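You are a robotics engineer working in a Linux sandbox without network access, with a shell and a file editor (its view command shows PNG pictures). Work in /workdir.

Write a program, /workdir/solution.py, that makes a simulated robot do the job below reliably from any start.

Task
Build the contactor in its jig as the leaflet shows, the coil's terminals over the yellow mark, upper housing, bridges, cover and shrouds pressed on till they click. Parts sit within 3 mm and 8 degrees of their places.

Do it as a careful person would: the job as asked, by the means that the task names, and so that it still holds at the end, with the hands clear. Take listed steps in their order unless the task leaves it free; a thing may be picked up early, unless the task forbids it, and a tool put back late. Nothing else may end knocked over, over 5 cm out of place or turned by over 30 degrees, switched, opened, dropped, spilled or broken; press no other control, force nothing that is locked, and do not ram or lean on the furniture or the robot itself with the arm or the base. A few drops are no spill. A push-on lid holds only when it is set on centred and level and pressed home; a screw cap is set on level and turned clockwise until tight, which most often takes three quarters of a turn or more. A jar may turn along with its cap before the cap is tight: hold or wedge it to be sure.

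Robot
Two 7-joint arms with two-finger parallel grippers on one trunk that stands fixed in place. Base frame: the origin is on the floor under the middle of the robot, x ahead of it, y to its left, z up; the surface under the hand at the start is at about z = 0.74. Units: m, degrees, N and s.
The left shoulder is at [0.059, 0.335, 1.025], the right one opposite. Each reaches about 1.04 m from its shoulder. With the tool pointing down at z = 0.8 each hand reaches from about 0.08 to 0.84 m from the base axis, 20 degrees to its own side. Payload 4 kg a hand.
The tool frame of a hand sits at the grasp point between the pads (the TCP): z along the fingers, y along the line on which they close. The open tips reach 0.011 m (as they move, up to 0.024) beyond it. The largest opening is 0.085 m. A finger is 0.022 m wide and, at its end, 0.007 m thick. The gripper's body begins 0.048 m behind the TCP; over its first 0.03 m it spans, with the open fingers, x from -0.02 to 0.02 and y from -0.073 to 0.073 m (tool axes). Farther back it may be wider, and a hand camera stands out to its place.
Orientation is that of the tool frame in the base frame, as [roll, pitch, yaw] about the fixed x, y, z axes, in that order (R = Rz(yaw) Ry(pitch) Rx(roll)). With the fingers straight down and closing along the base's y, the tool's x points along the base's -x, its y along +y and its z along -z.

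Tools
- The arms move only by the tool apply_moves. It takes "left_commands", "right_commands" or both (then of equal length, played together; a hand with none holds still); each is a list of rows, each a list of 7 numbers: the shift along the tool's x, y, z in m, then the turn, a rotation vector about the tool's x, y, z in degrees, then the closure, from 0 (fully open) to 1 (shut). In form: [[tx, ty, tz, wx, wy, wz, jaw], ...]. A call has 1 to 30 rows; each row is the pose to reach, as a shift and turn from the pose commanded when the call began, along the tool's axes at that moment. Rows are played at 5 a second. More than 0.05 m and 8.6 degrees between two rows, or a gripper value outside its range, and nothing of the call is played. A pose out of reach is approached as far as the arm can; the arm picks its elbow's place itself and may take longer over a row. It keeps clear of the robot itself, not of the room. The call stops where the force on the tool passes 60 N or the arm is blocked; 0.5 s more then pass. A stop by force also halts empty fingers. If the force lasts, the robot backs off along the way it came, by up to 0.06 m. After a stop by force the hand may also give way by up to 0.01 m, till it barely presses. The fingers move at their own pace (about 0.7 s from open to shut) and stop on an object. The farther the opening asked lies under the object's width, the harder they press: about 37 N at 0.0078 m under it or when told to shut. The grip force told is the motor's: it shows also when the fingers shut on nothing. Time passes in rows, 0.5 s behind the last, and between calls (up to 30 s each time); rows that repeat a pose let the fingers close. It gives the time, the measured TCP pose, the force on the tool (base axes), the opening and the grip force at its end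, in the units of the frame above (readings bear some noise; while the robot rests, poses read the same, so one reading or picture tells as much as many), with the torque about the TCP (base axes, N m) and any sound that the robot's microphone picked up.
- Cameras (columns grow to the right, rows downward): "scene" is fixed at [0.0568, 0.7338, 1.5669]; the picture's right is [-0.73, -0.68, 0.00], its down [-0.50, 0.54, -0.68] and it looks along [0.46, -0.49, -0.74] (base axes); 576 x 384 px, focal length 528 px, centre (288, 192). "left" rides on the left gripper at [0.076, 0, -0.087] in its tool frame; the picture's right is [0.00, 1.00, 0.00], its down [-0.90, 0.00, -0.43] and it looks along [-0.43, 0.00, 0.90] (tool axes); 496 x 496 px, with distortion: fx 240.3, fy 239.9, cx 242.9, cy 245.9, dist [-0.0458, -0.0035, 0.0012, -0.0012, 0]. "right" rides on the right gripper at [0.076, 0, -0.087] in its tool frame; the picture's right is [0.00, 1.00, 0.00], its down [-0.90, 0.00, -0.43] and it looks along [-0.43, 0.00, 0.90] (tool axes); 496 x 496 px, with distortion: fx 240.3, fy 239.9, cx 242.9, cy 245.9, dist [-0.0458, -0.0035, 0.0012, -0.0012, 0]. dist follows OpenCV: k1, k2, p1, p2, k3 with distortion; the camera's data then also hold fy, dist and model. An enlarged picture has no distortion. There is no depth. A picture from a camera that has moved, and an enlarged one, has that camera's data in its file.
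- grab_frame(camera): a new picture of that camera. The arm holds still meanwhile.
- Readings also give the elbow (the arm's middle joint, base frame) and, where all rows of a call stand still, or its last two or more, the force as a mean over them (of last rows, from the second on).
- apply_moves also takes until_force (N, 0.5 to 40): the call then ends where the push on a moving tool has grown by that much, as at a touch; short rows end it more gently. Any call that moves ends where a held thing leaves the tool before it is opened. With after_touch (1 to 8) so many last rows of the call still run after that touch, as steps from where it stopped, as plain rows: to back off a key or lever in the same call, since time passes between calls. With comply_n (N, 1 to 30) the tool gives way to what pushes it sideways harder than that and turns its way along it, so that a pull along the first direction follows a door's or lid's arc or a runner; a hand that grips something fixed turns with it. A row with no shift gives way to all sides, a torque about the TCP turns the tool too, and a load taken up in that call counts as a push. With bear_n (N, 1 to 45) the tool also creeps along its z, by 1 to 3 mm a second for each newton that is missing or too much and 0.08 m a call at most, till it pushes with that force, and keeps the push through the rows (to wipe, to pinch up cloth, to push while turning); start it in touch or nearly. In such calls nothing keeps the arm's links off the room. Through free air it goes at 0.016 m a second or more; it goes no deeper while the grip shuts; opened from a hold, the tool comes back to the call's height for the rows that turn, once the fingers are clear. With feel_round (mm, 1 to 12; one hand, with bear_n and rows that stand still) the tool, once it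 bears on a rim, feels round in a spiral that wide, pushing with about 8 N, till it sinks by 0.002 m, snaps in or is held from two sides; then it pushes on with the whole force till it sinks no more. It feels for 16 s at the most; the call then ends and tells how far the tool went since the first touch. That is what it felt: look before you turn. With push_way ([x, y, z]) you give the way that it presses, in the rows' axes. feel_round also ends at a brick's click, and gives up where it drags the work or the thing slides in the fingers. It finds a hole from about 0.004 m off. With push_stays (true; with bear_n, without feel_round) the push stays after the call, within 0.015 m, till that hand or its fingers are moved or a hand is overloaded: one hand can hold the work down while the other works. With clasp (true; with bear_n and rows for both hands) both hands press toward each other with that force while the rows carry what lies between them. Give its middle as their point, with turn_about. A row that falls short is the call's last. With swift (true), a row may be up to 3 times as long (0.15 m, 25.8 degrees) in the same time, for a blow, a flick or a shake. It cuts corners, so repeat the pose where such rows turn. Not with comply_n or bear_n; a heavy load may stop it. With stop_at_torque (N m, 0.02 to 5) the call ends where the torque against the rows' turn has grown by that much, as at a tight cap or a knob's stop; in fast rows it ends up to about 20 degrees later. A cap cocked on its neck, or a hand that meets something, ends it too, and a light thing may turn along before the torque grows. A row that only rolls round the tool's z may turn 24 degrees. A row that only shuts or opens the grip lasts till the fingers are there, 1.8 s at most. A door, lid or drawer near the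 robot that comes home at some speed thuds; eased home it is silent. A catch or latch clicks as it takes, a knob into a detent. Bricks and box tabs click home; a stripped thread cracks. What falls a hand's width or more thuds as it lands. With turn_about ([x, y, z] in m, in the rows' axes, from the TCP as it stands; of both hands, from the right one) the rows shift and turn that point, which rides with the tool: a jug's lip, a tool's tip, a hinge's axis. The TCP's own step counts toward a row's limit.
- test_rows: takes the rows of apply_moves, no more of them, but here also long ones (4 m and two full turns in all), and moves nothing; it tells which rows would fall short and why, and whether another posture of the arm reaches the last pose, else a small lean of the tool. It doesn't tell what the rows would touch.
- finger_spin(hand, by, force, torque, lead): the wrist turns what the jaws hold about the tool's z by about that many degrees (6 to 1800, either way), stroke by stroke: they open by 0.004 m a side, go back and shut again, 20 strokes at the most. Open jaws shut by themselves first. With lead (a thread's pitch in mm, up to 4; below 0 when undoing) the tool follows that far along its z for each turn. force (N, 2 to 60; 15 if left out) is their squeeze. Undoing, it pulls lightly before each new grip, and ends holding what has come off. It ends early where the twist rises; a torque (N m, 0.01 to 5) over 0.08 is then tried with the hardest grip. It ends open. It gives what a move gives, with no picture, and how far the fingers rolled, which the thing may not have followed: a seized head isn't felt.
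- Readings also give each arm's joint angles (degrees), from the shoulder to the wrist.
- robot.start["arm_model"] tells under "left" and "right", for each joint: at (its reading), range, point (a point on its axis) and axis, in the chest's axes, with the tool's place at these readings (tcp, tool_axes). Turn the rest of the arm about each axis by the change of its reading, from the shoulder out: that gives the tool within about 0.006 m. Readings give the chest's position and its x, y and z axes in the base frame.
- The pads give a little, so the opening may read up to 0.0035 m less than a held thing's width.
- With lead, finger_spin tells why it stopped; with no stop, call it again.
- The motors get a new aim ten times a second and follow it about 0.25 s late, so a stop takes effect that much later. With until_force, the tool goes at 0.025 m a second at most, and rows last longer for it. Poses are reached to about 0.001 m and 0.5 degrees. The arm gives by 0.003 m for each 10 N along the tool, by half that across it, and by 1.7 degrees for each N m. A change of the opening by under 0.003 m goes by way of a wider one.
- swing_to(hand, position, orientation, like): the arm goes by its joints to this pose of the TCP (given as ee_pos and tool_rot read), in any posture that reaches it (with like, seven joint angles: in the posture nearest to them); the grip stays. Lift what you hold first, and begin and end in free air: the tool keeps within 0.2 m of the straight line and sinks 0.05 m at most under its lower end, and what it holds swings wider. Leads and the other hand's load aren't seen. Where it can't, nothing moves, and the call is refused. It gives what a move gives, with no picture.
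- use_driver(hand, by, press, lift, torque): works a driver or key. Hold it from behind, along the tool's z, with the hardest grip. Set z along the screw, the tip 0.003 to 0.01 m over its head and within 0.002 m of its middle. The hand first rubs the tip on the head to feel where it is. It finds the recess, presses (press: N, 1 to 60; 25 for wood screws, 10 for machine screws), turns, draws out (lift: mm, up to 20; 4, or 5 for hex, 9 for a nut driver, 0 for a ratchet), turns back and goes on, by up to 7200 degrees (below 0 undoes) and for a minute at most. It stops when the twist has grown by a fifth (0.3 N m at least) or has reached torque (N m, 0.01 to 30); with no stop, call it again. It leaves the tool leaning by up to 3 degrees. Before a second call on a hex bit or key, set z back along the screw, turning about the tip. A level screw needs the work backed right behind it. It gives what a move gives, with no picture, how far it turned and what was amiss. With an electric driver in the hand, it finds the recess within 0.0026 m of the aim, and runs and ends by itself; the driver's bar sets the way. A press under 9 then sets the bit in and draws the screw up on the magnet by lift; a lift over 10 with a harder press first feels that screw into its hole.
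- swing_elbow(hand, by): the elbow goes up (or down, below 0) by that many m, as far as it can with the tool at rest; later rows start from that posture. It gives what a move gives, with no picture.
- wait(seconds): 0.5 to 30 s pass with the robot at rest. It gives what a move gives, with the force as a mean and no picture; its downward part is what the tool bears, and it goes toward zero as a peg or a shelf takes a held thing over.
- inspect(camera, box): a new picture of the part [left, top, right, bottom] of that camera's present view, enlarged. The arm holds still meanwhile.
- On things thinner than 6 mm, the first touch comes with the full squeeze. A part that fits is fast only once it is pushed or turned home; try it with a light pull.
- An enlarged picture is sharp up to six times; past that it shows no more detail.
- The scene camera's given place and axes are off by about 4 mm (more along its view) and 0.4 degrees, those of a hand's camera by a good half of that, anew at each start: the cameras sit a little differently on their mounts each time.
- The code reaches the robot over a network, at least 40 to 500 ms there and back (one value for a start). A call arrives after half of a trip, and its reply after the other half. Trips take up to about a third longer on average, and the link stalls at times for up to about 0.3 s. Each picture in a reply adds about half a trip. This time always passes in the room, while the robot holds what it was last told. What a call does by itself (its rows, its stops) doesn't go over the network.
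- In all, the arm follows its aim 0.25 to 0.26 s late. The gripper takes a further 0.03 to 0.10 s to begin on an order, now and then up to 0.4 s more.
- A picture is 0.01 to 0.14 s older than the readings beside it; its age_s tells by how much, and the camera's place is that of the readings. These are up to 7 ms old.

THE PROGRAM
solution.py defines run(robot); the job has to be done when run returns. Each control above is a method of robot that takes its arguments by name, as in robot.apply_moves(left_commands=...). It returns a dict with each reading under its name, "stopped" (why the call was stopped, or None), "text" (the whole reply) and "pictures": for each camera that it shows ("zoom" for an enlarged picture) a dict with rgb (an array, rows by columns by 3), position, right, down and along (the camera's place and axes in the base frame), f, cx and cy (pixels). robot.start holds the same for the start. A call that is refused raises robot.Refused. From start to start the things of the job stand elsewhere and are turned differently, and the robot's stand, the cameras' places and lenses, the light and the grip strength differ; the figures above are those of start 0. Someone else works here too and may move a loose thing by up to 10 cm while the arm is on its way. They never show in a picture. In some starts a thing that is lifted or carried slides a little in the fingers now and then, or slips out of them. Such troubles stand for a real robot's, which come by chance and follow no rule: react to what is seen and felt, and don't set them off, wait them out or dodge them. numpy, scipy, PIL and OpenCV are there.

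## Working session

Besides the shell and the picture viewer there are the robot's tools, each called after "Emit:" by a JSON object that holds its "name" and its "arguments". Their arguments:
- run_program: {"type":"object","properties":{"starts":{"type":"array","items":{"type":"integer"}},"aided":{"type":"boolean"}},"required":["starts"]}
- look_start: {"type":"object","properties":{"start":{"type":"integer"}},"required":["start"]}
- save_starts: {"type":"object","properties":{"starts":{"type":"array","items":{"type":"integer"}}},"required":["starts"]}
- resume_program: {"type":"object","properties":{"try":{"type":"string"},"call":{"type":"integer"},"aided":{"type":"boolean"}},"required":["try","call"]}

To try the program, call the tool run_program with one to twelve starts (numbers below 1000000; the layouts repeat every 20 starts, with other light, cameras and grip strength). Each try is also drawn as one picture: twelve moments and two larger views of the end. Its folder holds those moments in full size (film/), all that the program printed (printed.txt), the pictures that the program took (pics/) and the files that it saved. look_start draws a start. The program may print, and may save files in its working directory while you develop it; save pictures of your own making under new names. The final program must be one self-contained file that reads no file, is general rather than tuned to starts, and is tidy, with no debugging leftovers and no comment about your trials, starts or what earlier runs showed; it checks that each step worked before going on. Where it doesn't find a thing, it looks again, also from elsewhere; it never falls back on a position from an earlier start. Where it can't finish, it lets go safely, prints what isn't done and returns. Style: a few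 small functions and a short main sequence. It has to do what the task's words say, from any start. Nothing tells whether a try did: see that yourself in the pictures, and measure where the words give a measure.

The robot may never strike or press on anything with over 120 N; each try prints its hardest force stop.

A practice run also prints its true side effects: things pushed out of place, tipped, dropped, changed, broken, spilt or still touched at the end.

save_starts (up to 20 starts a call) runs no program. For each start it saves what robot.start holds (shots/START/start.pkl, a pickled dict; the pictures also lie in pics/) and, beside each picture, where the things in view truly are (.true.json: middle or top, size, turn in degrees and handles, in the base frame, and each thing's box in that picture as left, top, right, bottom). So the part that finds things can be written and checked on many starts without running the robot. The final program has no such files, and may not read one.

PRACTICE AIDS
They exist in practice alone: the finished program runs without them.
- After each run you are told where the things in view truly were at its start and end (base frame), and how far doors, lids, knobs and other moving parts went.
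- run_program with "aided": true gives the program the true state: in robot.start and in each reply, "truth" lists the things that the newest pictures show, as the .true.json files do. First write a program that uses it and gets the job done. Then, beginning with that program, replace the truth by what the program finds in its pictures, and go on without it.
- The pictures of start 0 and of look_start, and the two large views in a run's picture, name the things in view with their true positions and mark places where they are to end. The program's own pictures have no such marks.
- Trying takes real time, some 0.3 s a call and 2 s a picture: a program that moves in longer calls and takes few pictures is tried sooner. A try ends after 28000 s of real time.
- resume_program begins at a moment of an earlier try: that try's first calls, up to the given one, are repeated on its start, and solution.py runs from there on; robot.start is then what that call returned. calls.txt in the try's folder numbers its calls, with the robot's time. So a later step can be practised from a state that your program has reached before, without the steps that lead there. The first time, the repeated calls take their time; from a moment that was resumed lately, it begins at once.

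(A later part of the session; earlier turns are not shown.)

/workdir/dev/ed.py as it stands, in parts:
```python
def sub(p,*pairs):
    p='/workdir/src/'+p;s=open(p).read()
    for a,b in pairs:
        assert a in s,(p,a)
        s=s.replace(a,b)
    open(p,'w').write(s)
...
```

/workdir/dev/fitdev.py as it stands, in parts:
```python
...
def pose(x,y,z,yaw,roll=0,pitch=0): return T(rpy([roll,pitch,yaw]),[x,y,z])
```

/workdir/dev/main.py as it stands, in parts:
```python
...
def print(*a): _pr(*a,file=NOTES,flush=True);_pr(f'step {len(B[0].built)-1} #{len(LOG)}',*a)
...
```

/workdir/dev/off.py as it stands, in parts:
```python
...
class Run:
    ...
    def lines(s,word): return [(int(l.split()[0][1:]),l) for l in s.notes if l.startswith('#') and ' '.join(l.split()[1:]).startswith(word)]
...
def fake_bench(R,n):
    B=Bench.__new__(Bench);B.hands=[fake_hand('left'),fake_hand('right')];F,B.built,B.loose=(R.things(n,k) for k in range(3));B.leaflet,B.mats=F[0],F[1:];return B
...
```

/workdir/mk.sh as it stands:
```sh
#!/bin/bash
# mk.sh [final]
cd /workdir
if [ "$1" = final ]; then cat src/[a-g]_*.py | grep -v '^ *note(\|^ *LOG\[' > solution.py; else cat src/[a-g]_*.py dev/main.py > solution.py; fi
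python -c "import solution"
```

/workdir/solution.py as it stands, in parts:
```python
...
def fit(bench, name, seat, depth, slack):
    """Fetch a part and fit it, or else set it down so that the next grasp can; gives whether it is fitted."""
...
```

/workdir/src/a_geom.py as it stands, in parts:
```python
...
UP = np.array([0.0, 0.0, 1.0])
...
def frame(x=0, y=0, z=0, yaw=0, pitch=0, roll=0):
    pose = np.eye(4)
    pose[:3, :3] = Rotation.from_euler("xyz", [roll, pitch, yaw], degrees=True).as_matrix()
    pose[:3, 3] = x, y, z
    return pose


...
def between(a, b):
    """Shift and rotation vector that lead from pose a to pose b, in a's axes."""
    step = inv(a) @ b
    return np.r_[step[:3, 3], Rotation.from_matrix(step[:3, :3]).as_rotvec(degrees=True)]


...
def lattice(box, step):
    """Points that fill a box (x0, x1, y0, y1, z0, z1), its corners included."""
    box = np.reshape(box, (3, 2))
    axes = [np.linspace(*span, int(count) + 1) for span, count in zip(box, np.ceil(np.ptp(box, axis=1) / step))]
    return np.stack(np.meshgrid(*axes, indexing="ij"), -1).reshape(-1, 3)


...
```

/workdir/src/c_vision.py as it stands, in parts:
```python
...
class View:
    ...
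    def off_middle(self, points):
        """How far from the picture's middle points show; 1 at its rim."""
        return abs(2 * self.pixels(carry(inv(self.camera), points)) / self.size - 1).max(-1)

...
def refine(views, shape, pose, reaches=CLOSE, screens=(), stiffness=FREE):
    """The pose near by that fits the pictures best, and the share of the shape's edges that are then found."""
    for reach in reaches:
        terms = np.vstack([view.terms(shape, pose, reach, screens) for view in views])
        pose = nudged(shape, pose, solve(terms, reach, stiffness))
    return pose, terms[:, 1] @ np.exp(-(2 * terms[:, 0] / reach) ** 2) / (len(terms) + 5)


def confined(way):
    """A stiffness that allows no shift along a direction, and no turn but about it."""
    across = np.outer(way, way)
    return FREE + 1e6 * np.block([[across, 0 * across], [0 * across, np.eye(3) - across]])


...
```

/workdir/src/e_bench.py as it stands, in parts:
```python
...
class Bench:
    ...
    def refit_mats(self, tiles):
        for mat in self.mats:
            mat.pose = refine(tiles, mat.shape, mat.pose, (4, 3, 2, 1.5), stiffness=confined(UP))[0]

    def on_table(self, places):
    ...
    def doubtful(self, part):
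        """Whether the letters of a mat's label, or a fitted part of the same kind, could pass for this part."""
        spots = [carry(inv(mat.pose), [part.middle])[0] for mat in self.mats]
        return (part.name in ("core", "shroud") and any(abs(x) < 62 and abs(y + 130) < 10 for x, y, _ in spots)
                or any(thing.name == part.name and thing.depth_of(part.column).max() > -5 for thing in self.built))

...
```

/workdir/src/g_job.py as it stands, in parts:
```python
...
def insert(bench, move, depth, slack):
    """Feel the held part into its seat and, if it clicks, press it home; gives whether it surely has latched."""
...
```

```bash
cd /workdir; cat src/f_plan.py src/g_job.py
```

```text
# ------------------------------------------------------------------ grasps

# For each part, the axes along which the fingers may close, each with the box that they then pinch.
GRIPS = {
    "core": [(1, (-6.7, 6.7, -6.7, 6.7, 0, 29.5)), (0, (-25.8, 25.8, -6.7, 6.7, 0, 29.5))],
    "bobbin": [(1, (-13.2, 13.2, -23.1, 21, 17, 29.8)), (0, (-17.9, 17.9, -16.9, 16.9, 0, 29.8))],
    "spring": [(1, (-5, 5, -12.4, 12.4, 0, 12)), (2, (-12.4, 12.4, -12.4, 12.4, 0, 12))],
    "armature": [(1, (-4.5, 4.5, -21.8, 21.8, 31.6, 45.3)), (0, (-4.5, 4.5, -4.8, 4.8, 31.6, 45.3)),
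                 (0, (-25.6, 25.6, -6.5, 6.5, 0.3, 26.6)), (1, (-25.6, 25.6, -6.5, 6.5, 0.3, 26.6))],
    "housing": [(1, (-44, 44, -28, 28, 0, 37.2)), (2, (-22.4, 22.4, -25.4, 25.4, 0, 41.2))],
    "contact": [(1, (-6.8, 6.8, -5.9, 5.9, 0, 14.4)), (0, (-6.8, 6.8, -5.9, 5.9, 0, 14.4))],
    "bridge": [(1, (-6, 6, -6, 6, 0, 13.2)), (0, (-6, 6, -6, 6, 0, 13.2))],
    "cover": [(1, (-26.3, 26.3, -27.8, 27.8, 0, 21.8)), (0, (-26.3, 26.3, -27.8, 27.8, 0, 21.8))],
    "shroud": [(1, (-8, 8, -27.9, 27.9, 13, 22.7)), (0, (-8, 8, -27.9, 27.9, 18.4, 22.7))],
}
GAP, RELEASE = 11, 5


class Grasp:
    """A way to turn the tool against a part, and the places on its faces where the fingers may then pinch it."""

    def __init__(self, name, axis, box, sign, pitch):
        box, across = np.reshape(box, (3, 2)), sign * np.eye(3)[axis]
        along = twist([0, 0, 0, *across * pitch])[:3, :3] @ (-UP if axis < 2 else np.eye(3)[0])
        self.name, self.width = name, np.ptp(box[axis])
        self.centre = frame(*box.mean(1))
        self.centre[:3, :3] = np.c_[np.cross(across, along), across, along]
        self.face = carry(inv(self.centre), lattice(box, np.where(across, 1e4, 1)))

    @cached_property
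    def holds(self):
        """Tool poses in the part's axes that pinch nothing else of it, and a cost for each."""
        x, _, z = self.face.T
        tips = lattice((-12, 12, 0, 0, z.min() + 4, min(z.max() + 2, z.min() + 25)), (3, 1, 1.2))
        area = ((abs(x - tips[:, :1]) < 10.5) & (z < tips[:, 2:] - 1)).sum(1) / 2.3
        poses = np.array([self.centre @ frame(*tip - UP * tip_reach(self.width)) for tip in tips])
        inside = depth_in(carry(poses, hand_points(self.width + 3)).reshape(-1, 3), SHAPES[self.name].hull)
        room = -inside.reshape(len(poses), -1).max(1)
        good = (area > 25) & (room > 0.6)
        return poses[good], 600 / area[good] + 0.5 * abs(tips[good, 0]) + 9 / np.minimum(room[good], 1.5) - 6

    def slant(self, pose, lean):
        """A cost for how the tool slants with the part at a pose; infinite where it leans by more than so much."""
        at = pose @ self.centre
        leaning, roll = angle(at[:3, 2], -UP), abs(at[2, 1])
        return leaning / 5 + 20 * roll + 200 * max(0, roll - 0.5) if leaning <= lean and roll < 0.7 else np.inf

    def crowding(self, pose, gap, things):
        """A cost for each hold, by the room that the open and the shut hand have with the part at a pose."""
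        points = np.vstack([hand_points(self.width + gap), finger_points(self.width)])
        room = clearance(carry(pose @ self.holds[0], points), things, 4)
        return np.where(room > 0.6, 9 / np.maximum(room, 0.6) - 2.25, np.inf)


@cache
def grasps(name):
    return [Grasp(name, axis, box, sign, pitch) for axis, box in GRIPS[name]
            for sign in (1, -1) for pitch in np.arange(0, 360, 7.5)]


class Move:
    """A hand takes a part, seen as lying at the start, by a hold and sets it at a goal."""

    def __init__(self, hand, grasp, hold, start, goal, cost):
        self.hand, self.grasp, self.hold, self.start, self.goal, self.cost = hand, grasp, hold, start, goal, cost


def alike(name, pose):
    """The poses in which a part looks the same."""
    return [pose @ frame(yaw=yaw) for yaw in np.arange(0, 360, 360 / SHAPES[name].turns)]


def effort(hand, pose, grasp, lean):
    """A cost for the arm's posture and the tool's slant with a part at a pose."""
    at, slant = pose @ grasp.centre @ frame(z=-20), grasp.slant(pose, lean)
    return slant if slant == np.inf else slant + max(hand.strain(at), hand.strain(shifted(at, 55 * UP)))


def plan(bench, hand, part, goals, lean):
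    """The cheapest move of a part to one of the goals, given as (cost, pose), unlike those tried before; or None."""
    def repeats(at):
        return sum(norm(between(at, tried)) < 20 for tried in bench.tried)

    best, things = Move(hand, None, None, None, None, np.inf), bench.things(but=part)
    options = [(effort(hand, start, grasp, 56) + 25 * repeats(start @ grasp.centre), start, grasp)
               for start, grasp in product(alike(part.name, part.pose)[:6], grasps(part.name))]
    for first, start, grasp in sorted(options, key=lambda option: option[0]):
        if first >= best.cost or not len(grasp.holds[0]):
            continue
        ends = sorted(((extra + effort(hand, goal, grasp, lean), goal) for extra, goal in goals), key=lambda end: end[0])
        if first + ends[0][0] + grasp.holds[1].min() < best.cost:
            taking = first + grasp.holds[1] + grasp.crowding(start, GAP, things)
            for last, goal in ends[:8]:
                if last + taking.min() < best.cost:
                    costs = last + taking + grasp.crowding(goal, RELEASE, things)
                    if costs.min() < best.cost:
                        best = Move(hand, grasp, grasp.holds[0][costs.argmin()], start, goal, costs.min())
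    return best if best.grasp else None


def lying(shape, up, yaw, spot):
    """The pose of a shape that lies on a spot with a direction up."""
    pose = frame(yaw=yaw) @ raised(up)
    return shifted(pose, spot - [*carry(pose, [shape.middle])[0, :2], carry(pose, shape.corners)[:, 2].min()])


def landings(shape, up, now):
    """Directions up, tipped toward the present one, from which a shape that is let go settles with the first up."""
    for tip in (0, 10, 20) if angle(up, now) > 25 else (0,):
        tipped, less, more = (twist([0, 0, 0, *unit(turning(up, now)) * by])[:3, :3] @ up for by in (tip, tip + 7, tip + 8))
        if tip == 0 or shape.height(more) > shape.height(less):
            yield tipped


@cache
def ladder(name):
    """The ways that a part can lie: how many moves stand it up, the direction up, and the grasps for the first move."""
    def free(grasp, up, lean):
        pose = lying(shape, up, 0, TABLE * UP)
        return grasp.slant(pose, lean) < np.inf and len(grasp.holds[0]) > 0 and grasp.crowding(pose, GAP, []) < np.inf

    shape = SHAPES[name]
    rungs = [(0, UP, [grasp for grasp in grasps(name) if np.any(free(grasp, UP, 20))])]
    for moves in (1, 2, 3):
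        better = [up for _, up, _ in rungs]
        for up in shape.ups[(shape.ups @ np.transpose(better)).max(1) < 0.999]:
            goals = [tipped for goal in better for tipped in landings(shape, goal, up)]
            useful = [grasp for grasp in grasps(name) if np.any(taken := free(grasp, up, 53))
                      and any(np.any(taken & free(grasp, goal, 42)) for goal in goals)]
            rungs += [(moves, up, useful)] if useful else []
    return rungs


# ------------------------------------------------------------------ handling

CLICKING = "housing", "bridge", "cover", "shroud"
NUDGES = (0, 0), (0, 1), (0, -1), (1, 0), (-1, 0), (2, 0), (-2, 0)


def screens_of(things):
    return [(thing.shape.boxes, thing.pose) for thing in things]


def between_pads(held, grasp):
    """A part's pose in the tool's axes, once the pads have turned it square and pushed it to their middle."""
    pinched = held @ grasp.centre
    square = twist([0, 0, 0, *turning(pinched[:3, 1], np.eye(3)[1])]) @ pinched
    return put(square, pinched[:3, 3] * [1, 0, 1]) @ inv(grasp.centre)


def aside(view, a, b):
    """How far apart two things' middles are across a view."""
    return norm(np.cross(a.middle - b.middle, unit(a.middle - view.camera[:3, 3])))


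def let_go(hand, gap=RELEASE):
    """Open the fingers a little and draw them back."""
    hand.set_opening(hand.width + gap)
    hand.load = NOTHING
    hand.slide(hand.pose @ frame(z=-40))


def holding(move):
    return len(move.hand.load) > 0 and move.hand.width > move.grasp.width - 4


def pick(bench, part, move):
    """Take a part and lift it."""
    hand, at = bench.use(move.hand), move.start @ move.hold
    bench.tried.append(move.start @ move.grasp.centre)
    top = carry(inv(move.hold), part.shape.corners)[:, 2].min()
    hand.opening = min(FULL, move.grasp.width + GAP)
    hand.travel(at @ frame(z=top - tip_reach(hand.opening) - 14), bench.things())
    view = hand.picture_of(part.middle, part.shape.radius + 8)
    screens = [(finger_boxes(hand.width), hand.pose), *screens_of(bench.things(but=part))]
    seen = Thing(part.name, *refine([view], part.shape, move.start, screens=screens))
    note("last look", seen.score, aside(view, seen, part))
    if seen.score < 0.35 or aside(view, seen, part) > 2:
        part.score = 0
        raise Trouble("the %s is no longer where it was" % part.name)
    if not hand.slide(at, 6, until_force=6)["stopped"]:
        hand.settle(at, 0.6)
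    move.held = between_pads(inv(hand.pose) @ move.start, move.grasp)
    if norm(between(at, hand.pose)[:3]) < 3:
        hand.set_opening(0)
    note("picked", hand.width, move.grasp.width, hand.force, between(at, hand.pose))
    if abs(hand.width - move.grasp.width) > 3.5:
        let_go(hand, GAP * (hand.width < move.grasp.width + GAP - 2))
        bench.misses.append(Thing(part.name, part.pose))
        raise Trouble("the fingers missed the %s" % part.name)
    move.strips = strips(move)
    bench.loose.remove(part)
    bench.move, hand.load = move, carry(move.held, lattice(part.shape.bounds, 8))
    if hand.slide(shifted(hand.pose, 24 * UP), 12)["stopped"]:
        raise Trouble("the %s was not lifted" % part.name)


def strips(move):
    """Strips of a picture of the held part, 20 mm long, that cross its edges the way that it could slide."""
    hand, part = move.hand, Thing(move.grasp.name, move.hand.pose @ move.held)
    view = hand.picture_of(part.middle, part.shape.radius + 12)
    LOG[-1].update(held=move.held.tolist(), name=part.name, grip=move.grasp.width)
    points = carry(part.pose, part.shape.edges[abs(part.shape.along @ move.held[1, :3]) > 0.6])
    points = points[~view.screened(points, [(finger_boxes(move.grasp.width), hand.pose), *screens_of([part])])]
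    points = carry(inv(view.camera), points)
    lines = view.pixels(points[:, None] + np.outer(np.linspace(-10, 10, 101), [0, 1, 0]))
    slope = norm(cv2.Sobel(view.blurred(0.25 * view.f / points[:, 2].mean()), -1, 0, 1), axis=2)
    return cv2.remap(slope / (slope + 0.04), np.float32(lines), None, cv2.INTER_LINEAR)


def check_grip(move):
    """Make sure that the part still lies in the fingers as it did when they shut."""
    if not holding(move):
        raise Trouble("the %s has slipped out" % move.grasp.name)
    match = cv2.matchTemplate(strips(move), move.strips[:, 40:61], cv2.TM_CCOEFF_NORMED)[0]
    note("in hand", move.hand.width, (match.argmax() - 40) / 5, match.max(), match[36:45].max())
    if match[35:46].max() < max(0.15, match.max() - 0.05):
        raise Trouble("the %s has slid in the fingers" % move.grasp.name)


def set_down(bench, move):
    """Set the held part down at the move's goal."""
    hand = move.hand
    hand.travel(shifted(move.goal, 20 * UP) @ inv(move.held), bench.things())
    hand.slide(shifted(hand.pose, -32 * UP), 2, until_force=3)
    note("set down", between(move.goal, hand.pose @ move.held), hand.force)
    bench.loose.append(Thing(move.grasp.name, hand.pose @ move.held, 1))
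    bench.loose[-1].tipped = bench.loose[-1].tilt > 10
    let_go(hand, GAP)


def ease_down(hand, seated, step=0.4):
    """Go down to a pose and a little past it, so softly that no catch is levered open; gives whether something clicked."""
    snaps = hand.heard.count("snap")
    hand.slide(shifted(seated, 1.5 * UP), step, until_force=min(6 * step, 5))
    for _ in range(120):
        note("   step", (hand.pose - seated)[:3, 3], hand.force)
        if hand.heard.count("snap") > snaps or hand.force[2] > 5.5 or (seated - hand.pose)[2, 3] > 3:
            break
        hand.slide(shifted(hand.pose, -0.5 * UP))
    return hand.heard.count("snap") > snaps


def insert(bench, move, depth, slack):
    """Feel the held part into its seat and, if it clicks, press it home; gives whether it surely has latched."""
    hand, clicks = move.hand, move.grasp.name in CLICKING
    hand.travel(shifted(move.goal, (depth + 12) * UP) @ inv(move.held), bench.things())
    for nudge in NUDGES:
        check_grip(move)
        seated = move.goal @ inv(move.held) @ frame(*nudge)
        hand.settle(shifted(seated, (depth + 2) * UP), 0.3)
        clicked = ease_down(hand, seated, max(0.4, depth / 27))
        height = (hand.pose @ move.held - move.goal)[2, 3]
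        note("down", nudge, between(move.goal, hand.pose @ move.held), hand.force)
        if height < slack and (clicked or not clicks):
            let_go(hand)
            return clicks and height < 3
        hand.slide(shifted(hand.pose, (depth + 6 - height) * UP), 10)
    raise Trouble("the %s does not go in" % move.grasp.name)


def hover(bench, part, tips, opening, height):
    """Bring a hand to a height over a place for its fingertips, in a part's axes; gives the hand and that pose."""
    hand = bench.nearest_hand(part.middle)
    hand.opening = opening
    tcp = tips + UP * tip_reach(opening)
    at = min((part.pose @ frame(*tcp, yaw, roll=180) for yaw in (0, 180)), key=hand.strain)
    hand.travel(shifted(at, height * UP), bench.things())
    hand.settle(shifted(at, height * UP))
    return hand, at


def press(bench, part):
    """Press a part home: the housing held by its sides, any other with both fingertips on its top."""
    width, top = np.ptp(part.shape.bounds[1]), part.shape.bounds[2, 1]
    if part.name == "housing":
        hand, at = hover(bench, part, (0, 0, 26), width + GAP, 45)
        if not hand.slide(at, 2, until_force=3)["stopped"]:
            hand.settle(at, 0.3)
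            hand.set_opening(0)
            ease_down(hand, at)
        let_go(hand, GAP)
    else:
        outward = -0.15 * between(part.pose, bench.built[0].pose)[0]  # clear of the cover
        hand, at = hover(bench, part, (outward, 0, top), width - 7, 10)
        ease_down(hand, shifted(at, -2 * UP))
        hand.settle(shifted(at, 12 * UP), 3)
    note("pressed", part)


def clear_spot(bench, hand, part):
    """A spot on a mat with room for the part, handy for the hand and near to the jig and the part."""
    spots = np.vstack([carry(mat.pose, lattice((-75, 75, -90, 95, 8, 8), 15)) for mat in bench.mats])
    room = -np.max([thing.depth_of(spots) for thing in bench.things(but=part) if thing.name != "mat"], axis=0)
    far = np.maximum(norm(spots - hand.shoulder, axis=1), 620)
    far += (norm(spots - bench.built[0].middle, axis=1) + norm(spots - part.middle, axis=1)) / 4
    return spots[np.argmin(far / 5 - np.minimum(room, 70 + part.shape.radius))]


def rests(bench, hand, part):
    """Ways to set a part down, upright or on the way there and handy for the next grasp, as (cost, pose)."""
    shape, spot, goals = part.shape, clear_spot(bench, hand, part), []
    for (moves, up, useful), yaw in product(ladder(part.name), range(0, 360, 20)):
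        settled = lying(shape, up, yaw, spot)
        cost = 150 * moves + min(effort(hand, settled, grasp, 56) for grasp in useful)
        for tipped in landings(shape, up, part.pose[2, :3]) if cost < np.inf else ():
            pose = settled @ twist([0, 0, 0, *turning(tipped, up)])
            goals.append((cost + angle(up, tipped) / 2, shifted(pose, UP * (spot[2] - carry(pose, shape.corners)[:, 2].min()))))
    return goals


def recover(bench):
    """After a mishap, set down what a hand still holds, or note where it lost the part."""
    move = bench.move
    if move is None or not len(move.hand.load):
        return
    hand, part = move.hand, Thing(move.grasp.name, move.hand.pose @ move.held)
    if holding(move):
        hand.slide(shifted(hand.pose, 24 * UP), 12)
        move.goal = min(rests(bench, hand, part), key=lambda goal: goal[0] + effort(hand, goal[1], move.grasp, 56))[1]
        return set_down(bench, move)
    note("lost", part, hand.width)
    let_go(hand, move.grasp.width)
    back = (move.start - part.pose)[:2, 3]
    spot = part.pose[:2, 3] + unit(back) * min(norm(back), 50)  # the hand stops some way past where the part fell
    bench.loose.append(Thing(part.name, put(part.pose, [*spot, TABLE])))


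# ------------------------------------------------------------------ the job

# The leaflet's steps: the part, what it sits on and where, how far it slides in, and the height under which it is in.
STEPS = [("core", "base", frame(z=5.2), 45, 2.6),
         ("bobbin", "core", frame(z=9.9), 21, 6),
         ("spring", "bobbin", frame(z=29.9), 3, 1.7),
         ("armature", "bobbin", frame(z=23.9), 18, 3.5),
         ("housing", "base", frame(z=46), 46, 7),
         *(("contact", "housing", frame(35 * side, y, 30.4, 90 + 90 * side), 6, 1.2)
           for y in (-17, 17, 0) for side in (1, -1)),
         *(("bridge", "armature", frame(0, y, 45.3), 8, 7) for y in (0, -17, 17)),
         ("cover", "housing", frame(z=37.2), 15, 7),
         *(("shroud", "housing", frame(35.3 * side, 0, 30.4), 12, 7) for side in (1, -1))]


def seat_on(bench, name, place):
    """A place on a built part, by where the last look at the jig shows that part."""
    host = next(thing for thing in bench.built if thing.name == name)
    if name != "base":
        seen = judged(bench.last_look, name, host.pose, CLOSE[2:], screens_of(bench.built), confined(UP))
        note("host", name, seen.score, between(host.pose, seen.pose))
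        if norm(between(host.pose, seen.pose)) < 4:
            host.pose = seen.pose
    return host.pose @ place


def centred(bench, seat):
    """A seat drawn toward the jig's axis, for a part that must pass both its loose host and the housings."""
    return shifted(seat, 0.4 * (bench.built[0].pose - seat)[:3, 3] * [1, 1, 0])


def sits(part, seat):
    """Whether a part is within 2.5 mm and 7 degrees of a seat."""
    turn = min(norm(between(goal, part.pose)[3:]) for goal in alike(part.name, seat))
    return norm(part.middle - Thing(part.name, seat).middle) < 2.5 and (part.tilt if part.shape.turns > 2 else turn) < 7


def check_seat(bench, hand, name, seat, clicked):
    """Look whether the part sits in its place; if not, it counts as loose again."""
    part = Thing(name, seat, 1)
    bench.built.append(part)
    bench.last_look = bench.look_at(hand, carry(bench.built[0].pose, [UP * (part.middle[2] - TABLE - 5)])[0], 56)
    seen, level = (judged(bench.last_look, name, seat, CLOSE, screens_of(bench.built[:-1]), stiffness)
                   for stiffness in (FREE, confined(UP)))
    LOG[-1].update(seat=seat.tolist(), name=name)
    note("placed", seen.score, between(seat, seen.pose))
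    if not clicked and not any(fit.score > max(0.33, seen.score - 0.03) and sits(fit, seat) for fit in (seen, level)):
        bench.loose.append(bench.built.pop())
        raise Trouble("the %s does not sit in its place" % name)


def open_catches(bench):
    """How many of the fitted parts that click have not been heard to, or have been heard to pop open again."""
    heard = "".join(hand.heard for hand in bench.hands)
    return sum(part.name in CLICKING for part in bench.built) - heard.count("snap") + heard.count("pop")


def relatch(bench):
    """While a catch is open, press on those parts that click and can be reached."""
    covered = any(part.name == "cover" for part in bench.built)
    for part in bench.built:
        if open_catches(bench) > 0 and part.name in CLICKING and not (covered and part.name == "bridge"):
            attempt(press, bench, part)


def fit(bench, name, seat, depth, slack):
    """Fetch a part and fit it, or else set it down so that the next grasp can; gives whether it is fitted."""
    part = bench.locate(name)
    hand = bench.nearest_hand(part.middle)
    if sits(part, seat):
        if name in CLICKING:
            press(bench, part)
        bench.loose.remove(part)
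        check_seat(bench, hand, name, seat, name in CLICKING)
        return True
    direct = plan(bench, hand, part, [(0, goal) for goal in alike(name, seat)], 40)
    move = direct or plan(bench, hand, part, rests(bench, hand, part), 42)
    note("plan", bool(direct), move and (move.hand.side, move.cost, move.grasp.width, carry(move.hold, [UP * tip_reach(move.grasp.width)]), angle(move.hold[:3, 2], -UP), angle(move.goal[:3, 2], UP)))
    part.failures += 1
    if move is None:
        raise Trouble("there is no room to grasp the %s" % name)
    pick(bench, part, move)
    if direct:
        check_seat(bench, hand, name, seat, insert(bench, move, depth, slack))
    else:
        set_down(bench, move)
    return bool(direct)


def install(bench, name, host, place, depth, slack):
    """Do one of the STEPS, trying again after a mishap."""
    seat = seat_on(bench, host, place)
    if name in ("bobbin", "armature"):
        seat = centred(bench, seat)
    bench.tried = []
    for _ in range(14):
        try:
            recover(bench)
            if fit(bench, name, seat, depth, slack):
                return
        except Trouble as trouble:
            print("Trying again:", trouble)
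    raise Trouble("the %s could not be fitted" % name)


def prepare(bench):
    tiles, wide = bench.survey()
    bench.find_furniture(tiles, wide)
    for hand in bench.hands[::-1]:
        bench.calibrate(bench.use(hand), tiles)
    bench.refit_mats(tiles)
    bench.take_stock(tiles)
    note(bench.built, [between(MOUNT, h.mount) for h in bench.hands], [(p.name, p.score) for p in bench.loose])


def attempt(action, bench, *parts):
    try:
        action(bench, *parts)
    except (Trouble, bench.robot.Refused) as trouble:
        print("Stopped:", trouble)


def build(bench):
    prepare(bench)
    for step in STEPS:
        note("==", len(bench.built) - 1, step[0], CLOCK[0])
        install(bench, *step)
        relatch(bench)


def clear_away(bench):
    for hand in bench.hands:
        hand.park(bench.things())


def run(robot):
    bench = Bench(robot)
    for action in build, recover, clear_away:
        attempt(action, bench)
    left = [step[0] for step in STEPS[max(len(bench.built) - 1, 0):]]
    if left:
        print("Not fitted:", ", ".join(left))
    if open_catches(bench) > 0:
        print("A catch has not been heard to click.")
    elif not left:
        print("The contactor is built.")
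```

```bash
cd /workdir; cat dev/main.py dev/off.py dev/t_search.py dev/pat.sh dev/ed.py dev/zs.py
```

```text
import json,time,os
np.set_printoptions(precision=1,suppress=True,linewidth=200)
LOG=[];CLOCK=[0];TRUTH=[None];_vi=View.__init__
def _v(s,hand,pic):
    _vi(s,hand,pic);LOG.append(dict(side=hand.side,tool=hand.pose.tolist(),mount=hand.mount.tolist(),width=hand.width,white=hand.white.tolist(),truth=TRUTH[0],things=[(t.name,t.pose.tolist(),float(t.score),k) for k,L in enumerate((B[0].leaflet and [B[0].leaflet]+B[0].mats or [],B[0].built,B[0].loose)) for t in L]))
View.__init__=_v
Thing.__repr__=lambda t:f"<{t.name} {t.score:.2f} ({t.middle[0]:.1f} {t.middle[1]:.1f} {t.middle[2]:.1f}) yaw {bearing(t.pose[:3,0]):.1f} tilt {t.tilt:.1f}>"
def _f(x):
    if isinstance(x,(float,np.floating)): return f'{x:.2f}'
    if isinstance(x,(tuple,list)): return '('+' '.join(map(_f,x))+')'
    return str(x).replace('\n',' ')
NOTES=None
def note(*a): _pr(f'#{len(LOG)}',*map(_f,a),flush=True,file=NOTES)
_pr=print;B=[None]
def print(*a): _pr(*a,file=NOTES,flush=True);_pr(f'step {len(B[0].built)-1} #{len(LOG)}',*a)
_rd=Hand.read;_bi=Bench.__init__;_run=run
def _read(s,r):
    CLOCK[0]=r.get('clock')
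    if r.get('heard') or (r.get('stopped') and 'as was asked' not in r['stopped']): note('!',CLOCK[0],r.get('heard'),(r.get('stopped') or '')[:90])
    return _rd(s,r)
Hand.read=_read
def _init(s,r): B[0]=s;_bi(s,r)
Bench.__init__=_init
def run(robot):
    global NOTES
    NOTES=open('notes.txt','w');_in=robot.inspect;t0=time.time()
    def ins(**k):
        r=_in(**k);TRUTH[0]=r.get('truth')
        if r.get('heard'): note('! inspect',r['heard'])
        return r
    robot.inspect=ins
    try: _run(robot)
    finally:
        note('real',time.time()-t0,'cpu',time.process_time(),'MB',__import__('resource').getrusage(0).ru_maxrss//1000);json.dump(dict(log=LOG),open('log.json','w'))
_tv=Hand.travel
def _travel(s,goal,*a):
    try: _tv(s,goal,*a)
    except Trouble:
        note('FELL SHORT',between(s.pose,goal),np.array(s.joints),s.posture(goal),goal[:3,3],LAST[0]);raise
Hand.travel=_travel
LAST=[None];_pl=Hand.play
def _play(s,poses,*a,**o):
    r=_pl(s,poses,*a,**o);LAST[0]=r['text'][:400];return r
Hand.play=_play
"""offline harness"""
import sys,pickle,time;sys.path.insert(0,'/workdir/dev')
import tools,json,glob
from types import SimpleNamespace as NS
def note(*a): pass
class _L(list):
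    def __getitem__(s,k): return {}
LOG=_L();CLOCK=[0]
for f in sorted(glob.glob('/workdir/src/[a-g]_*.py')): exec(compile(open(f).read(),f,'exec'))
np.set_printoptions(precision=2,suppress=True,linewidth=170)
NAME={'magnet core':'core','blue bobbin':'bobbin','return spring':'spring','red armature':'armature','fixed contact':'contact','upper housing':'housing','contact bridge':'bridge','arc cover':'cover','terminal shroud':'shroud','lower housing':'base'}
Thing.__repr__=lambda t:f"<{t.name} {t.score:.2f} ({t.middle[0]:.1f} {t.middle[1]:.1f} {t.middle[2]:.1f}) yaw {bearing(t.pose[:3,0]):.1f} tilt {t.tilt:.1f}>"
class Run:
    def __init__(s,run):
        s.name=run;s.dir='/workdir/runs/'+run;s.L=json.load(open(s.dir+'/log.json'))['log'];s.notes=open(s.dir+'/notes.txt').read().split('\n')
        s.F=sorted(glob.glob(s.dir+'/pics/*zoom.png'),key=lambda f:int(f.split('/')[-1].split('_')[0]))
        s.mount={l['side']:np.array(l['mount']) for l in s.L}
    def __getitem__(s,n):
        l=s.L[n-1];h=NS(side=l['side'],mount=s.mount[l['side']],white=np.array(l['white']),pose=np.array(l['tool']),width=l['width'])
        v=View(h,tools.load(s.F[n-1]));v.log=l;v.n=n;return v
    def things(s,n,kind=None): return [Thing(a,np.array(p),sc) for a,p,sc,k in s.L[n-1].get('things',[]) if kind is None or k==kind]
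    def truth(s,n,name=None):
        T=s.L[n-1].get('truth') or []
        T=T['things'] if isinstance(T,dict) else T
        return [(NAME.get(t['name'],t['name']),np.array(t['centre'])*1000,t['yaw'],t.get('tilt')) for t in T if name is None or NAME.get(t['name'])==name]
    def lines(s,word): return [(int(l.split()[0][1:]),l) for l in s.notes if l.startswith('#') and ' '.join(l.split()[1:]).startswith(word)]
def draw(v,items,gamma=.7,k=1,r=10):
    im=(255*(v.rgb/255.)**gamma).astype(np.uint8);im=cv2.resize(im,None,fx=k,fy=k,interpolation=cv2.INTER_CUBIC)
    for it in items:
        sh,ps=(it.shape,it.pose) if isinstance(it,Thing) else it[:2];M=inv(v.camera)@ps;q=v.pixels(carry(M,sh.edges[~hidden(sh.edges,inv(M)[:3,3],sh.boxes)]))
        for p in q[(abs(q)<3000).all(1)]: cv2.circle(im,tuple(int(c) for c in ((p+.5)*k-.5)*16),r,(0,255,0),-1,cv2.LINE_AA,4)
    cv2.putText(im,f'#{v.n}',(3,14),0,.5,(255,0,255),1)
    return im
def sheet(ims,cols=4,size=400,out='/tmp/z.png'):
    ims=[cv2.resize(m,(size,size),interpolation=cv2.INTER_AREA) for m in ims];ims+=[ims[0]*0]*(-len(ims)%cols)
    cv2.imwrite(out,np.vstack([np.hstack(ims[i:i+cols]) for i in range(0,len(ims),cols)])[...,::-1])
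def fake_hand(side):
    h=Hand.__new__(Hand);h.side=side;h.sign=1 if side=='left' else -1;h.shoulder=np.array([60,335*h.sign,1025]);return h
def fake_bench(R,n):
    B=Bench.__new__(Bench);B.hands=[fake_hand('left'),fake_hand('right')];F,B.built,B.loose=(R.things(n,k) for k in range(3));B.leaflet,B.mats=F[0],F[1:];return B
def showm(m): return m and f"{m.hand.side} cost {m.cost:.1f} w {m.grasp.width:.1f} tip {carry(m.hold,[UP*tip_reach(m.grasp.width)])[0]} pitch {angle(m.hold[:3,2],-UP):.0f} lean {angle((m.start@m.hold)[:3,2],-UP):.0f}->{angle((m.goal@m.hold)[:3,2],-UP):.0f} goal tilt {angle(m.goal[:3,2],UP):.0f}"
import re
def recal(R):
    jig0=R.things(21,1)[0];first=R.lines('== 0')[0][0]
    for side in ('right','left'):
        V=[R[n] for n in range(1,first+1) if R.L[n-1]['side']==side];h=V[0].hand
        for v in V: v.hand=h
        h.mount=MOUNT;V=[v for v in V if v.f>250 and v.off_middle([jig0.middle])<.9]
        calibrate(h,V,jig0);R.mount[side]=h.mount
def parse(l): return [(m[0],float(m[1]),np.array(list(map(float,m[2].split()))),float(m[3]),float(m[4])) for m in re.findall(r'<(\w+) (\S+) \(([^)]*)\) yaw (\S+) tilt ([^>]+)>',l)]
import sys;sys.path.insert(0,'/workdir/dev')
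from off import *
from multiprocessing import Pool
cv2.setNumThreads(1)
def job(run):
    R=Run(run);first=R.lines('== 0')[0][0];out=[]
    tiles=[R[n] for n in range(1,21)];tiles=[t for t in tiles if t.f>300]
    for t in tiles: t.hand.mount=R.mount[t.hand.side]
    for name in (sys.argv[1].split(',') if sys.argv[1]!='all' else KIT):
        B=fake_bench(R,first+1);B.misses=[];true=[p for p in B.loose if p.name==name];B.loose=[p for p in B.loose if p.name!=name]
        if len(true)>1: B.loose+=true[1:];true=true[:1]
        t0=time.time();tried=[]
        for p in B.candidates(tiles,[name],B.on_table(WHOLE_TABLE),True):
            if len(tried)<5 and B.stands_free(p) and all(norm(p.middle-q.middle)>12 for q in tried): tried.append(p)
        def tag(p):
            if norm((p.middle-true[0].middle)[:2])<14: return 'TRUE'
            s=min((carry(inv(m.pose),[p.middle])[0] for m in B.mats),key=norm)
            if abs(s[0])<66 and abs(s[1]+130)<14: return 'label'
            if abs(max(abs(s[0])-120,abs(s[1])-140))<12: return 'edge'
            return '(%d,%d)'%tuple(p.middle[:2])
        out.append(f'{name:9}{run:12} '+'  '.join(f'{tag(p)}:{p.score:.2f}/{p.tilt:.0f}' for p in tried)+f'  {time.time()-t0:.0f}s')
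    return out
runs=sys.argv[2:]
with Pool(2) as P: print('\n'.join(sorted(sum(P.map(job,runs,1),[]))))
for d in "$@"; do echo $d $(awk '/==/{p=$4; printf " %s", substr(p,1,3)} /down \(/{printf "."} /!.*snap/{printf "+"} /!.*snap.*snap/{printf "+"} /!.*pop/{printf "P"} /pressed /{printf "!"} /Trying again/{printf "T"} /Stopped/{printf "S"} /set down/{printf "d"} /lost/{printf "L"} /search/{printf "?"} /open built/{exit}' $d/notes.txt) $(grep real $d/notes.txt); done
def sub(p,*pairs):
    p='/workdir/src/'+p;s=open(p).read()
    for a,b in pairs:
        assert a in s,(p,a)
        s=s.replace(a,b)
    open(p,'w').write(s)
def cut(p,a,b,new):
    p='/workdir/src/'+p;s=open(p).read();i=s.index(a);j=s.index(b,i) if b else len(s)
    open(p,'w').write(s[:i]+new+s[j:])
import sys,glob
sys.path.insert(0,'/workdir/dev')
from mont import mont
from PIL import Image,ImageDraw
run=sys.argv[1];cols=int(sys.argv[2]);size=int(sys.argv[3])
F=sorted(glob.glob(f'/workdir/runs/{run}/pics/*zoom.png'),key=lambda f:int(f.split('/')[-1].split('_')[0]))
N=[]
for a in sys.argv[4:]:
    if '-' in a: x,y=map(int,a.split('-'));N+=list(range(x,y+1))
    else: N.append(int(a))
W=Image.new('RGB',(size*cols,size*((len(N)+cols-1)//cols)))
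for i,n in enumerate(N):
    m=Image.open(F[n-1]).convert('RGB').point(lambda v:255*(v/255)**.75).resize((size,size),Image.LANCZOS);ImageDraw.Draw(m).text((3,3),f'#{n}',fill=(255,0,255))
    W.paste(m,(size*(i%cols),size*(i//cols)))
W.save('/tmp/z.png')
```

```bash
cd /workdir; cp -r src src_v6; cat > dev/t_mat.py <<'E'
import sys;sys.path.insert(0,'/workdir/dev')
from off import *
from multiprocessing import Pool
cv2.setNumThreads(1)
def job(run):
    try:
        R=Run(run);first=R.lines('== 0')[0][0]
    except Exception as e: return []
    out=[]
    tiles=[R[n] for n in range(1,21)];tiles=[t for t in tiles if t.f>300]
    for t in tiles: t.hand.mount=R.mount[t.hand.side]
    B=fake_bench(R,first+1)
    for mat in B.mats:
        t0=time.time()
        near=[t for t in tiles if t.off_middle([mat.middle])<2]
        fits=[refine(tiles,mat.shape,mat.pose@frame(*w),(4,3,2,1.5),stiffness=confined(UP)) for w in lattice((-5,5,-5,5,0,0),5)]
        best=max(fits,key=lambda f:f[1])
        out.append(f'{run:12} old {fits[4][1]:.2f} best {best[1]:.2f} d {between(mat.pose,best[0])[[0,1,5]]} {time.time()-t0:.0f}s')
    return out
with Pool(2) as P: print('\n'.join(sorted(sum(P.map(job,sys.argv[1:],1),[]))))
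E
python dev/t_mat.py $(cd runs; ls -d 027* 032* 031* 026*)
```

```text
027_start0   old 0.66 best 0.66 d [-0.12 -0.03 -0.03] 0s
027_start0   old 0.71 best 0.71 d [ 0.23 -0.13 -0.03] 0s
027_start11  old 0.80 best 0.80 d [-0.03  0.08 -0.01] 0s
027_start11  old 0.81 best 0.81 d [ 0.01 -0.   -0.01] 0s
027_start13  old 0.50 best 0.66 d [ 0.02 -3.46 -0.04] 0s
027_start13  old 0.78 best 0.78 d [-0.01 -0.01  0.02] 0s
027_start14  old 0.72 best 0.72 d [-0.03 -0.02 -0.  ] 0s
027_start14  old 0.73 best 0.73 d [0.01 0.07 0.01] 0s
027_start2   old 0.66 best 0.66 d [-0.08 -0.01  0.  ] 0s
027_start2   old 0.76 best 0.76 d [-0.01 -1.14 -0.01] 0s
027_start3   old 0.73 best 0.73 d [-0.14 -0.03 -0.02] 0s
027_start3   old 0.78 best 0.78 d [ 0.08 -0.05 -0.01] 0s
027_start8   old 0.73 best 0.73 d [ 0.04  0.03 -0.02] 0s
027_start8   old 0.85 best 0.85 d [ 0.01 -0.01  0.  ] 0s
031_start11  old 0.73 best 0.73 d [-0.13  0.   -0.05] 0s
031_start11  old 0.82 best 0.82 d [ 0.    0.01 -0.  ] 0s
031_start13  old 0.61 best 0.74 d [-0.02 -3.    0.06] 0s
031_start13  old 0.76 best 0.76 d [-0.04  0.02  0.02] 0s
031_start2   old 0.64 best 0.64 d [-0.88 -0.01  0.07] 0s
031_start2   old 0.77 best 0.77 d [ 0.01 -1.6  -0.04] 0s
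032_start10  old 0.66 best 0.66 d [0.15 0.02 0.03] 0s
032_start10  old 0.79 best 0.79 d [-0.07  0.    0.01] 0s
032_start12  old 0.71 best 0.71 d [-0.02 -0.03  0.  ] 0s
032_start12  old 0.80 best 0.80 d [ 1.42 -0.01  0.01] 0s
032_start14  old 0.68 best 0.68 d [ 0.01 -0.   -0.01] 0s
032_start14  old 0.74 best 0.74 d [-0.01  0.02  0.01] 0s
032_start16  old 0.76 best 0.76 d [-0.01  0.2  -0.01] 0s
032_start16  old 0.78 best 0.78 d [ 0.01 -0.   -0.  ] 0s
032_start5   old 0.73 best 0.73 d [ 0.03  0.02 -0.01] 0s
032_start5   old 0.73 best 0.73 d [-0.01 -1.38 -0.02] 0s
032_start9   old 0.63 best 0.63 d [0.01 0.5  0.09] 0s
032_start9   old 0.75 best 0.75 d [-0.04 -0.05  0.01] 0s
```

```bash
cd /workdir; python - <<'E'
import sys;sys.path.insert(0,'dev')
from ed import *
sub('e_bench.py',('''            mat.pose = refine(tiles, mat.shape, mat.pose, (4, 3, 2, 1.5), stiffness=confined(UP))[0]
''','''            fits = [refine(tiles, mat.shape, mat.pose @ frame(*way), (4, 3, 2, 1.5), stiffness=confined(UP))
                    for way in lattice((-5, 5, -5, 5, 0, 0), 5)]
            mat.pose = max(fits, key=lambda fit: fit[1])[0]
'''),('part.name in ("core", "shroud") and any(abs(x) < 62 and abs(y + 130) < 10 for x, y, _ in spots)\n                or any(','part.name in ("core", "spring", "shroud") and any(abs(x) < 62 and abs(y + 130) < 10 for x, y, _ in spots)\n                or any('))
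E
./mk.sh && echo built; grep -n '"core", "spring", "shroud"' solution.py; awk 'length>120' solution.py | wc -l
```

```text
built
958:        return (part.name in ("core", "spring", "shroud") and any(abs(x) < 62 and abs(y + 130) < 10 for x, y, _ in spots)
21
```

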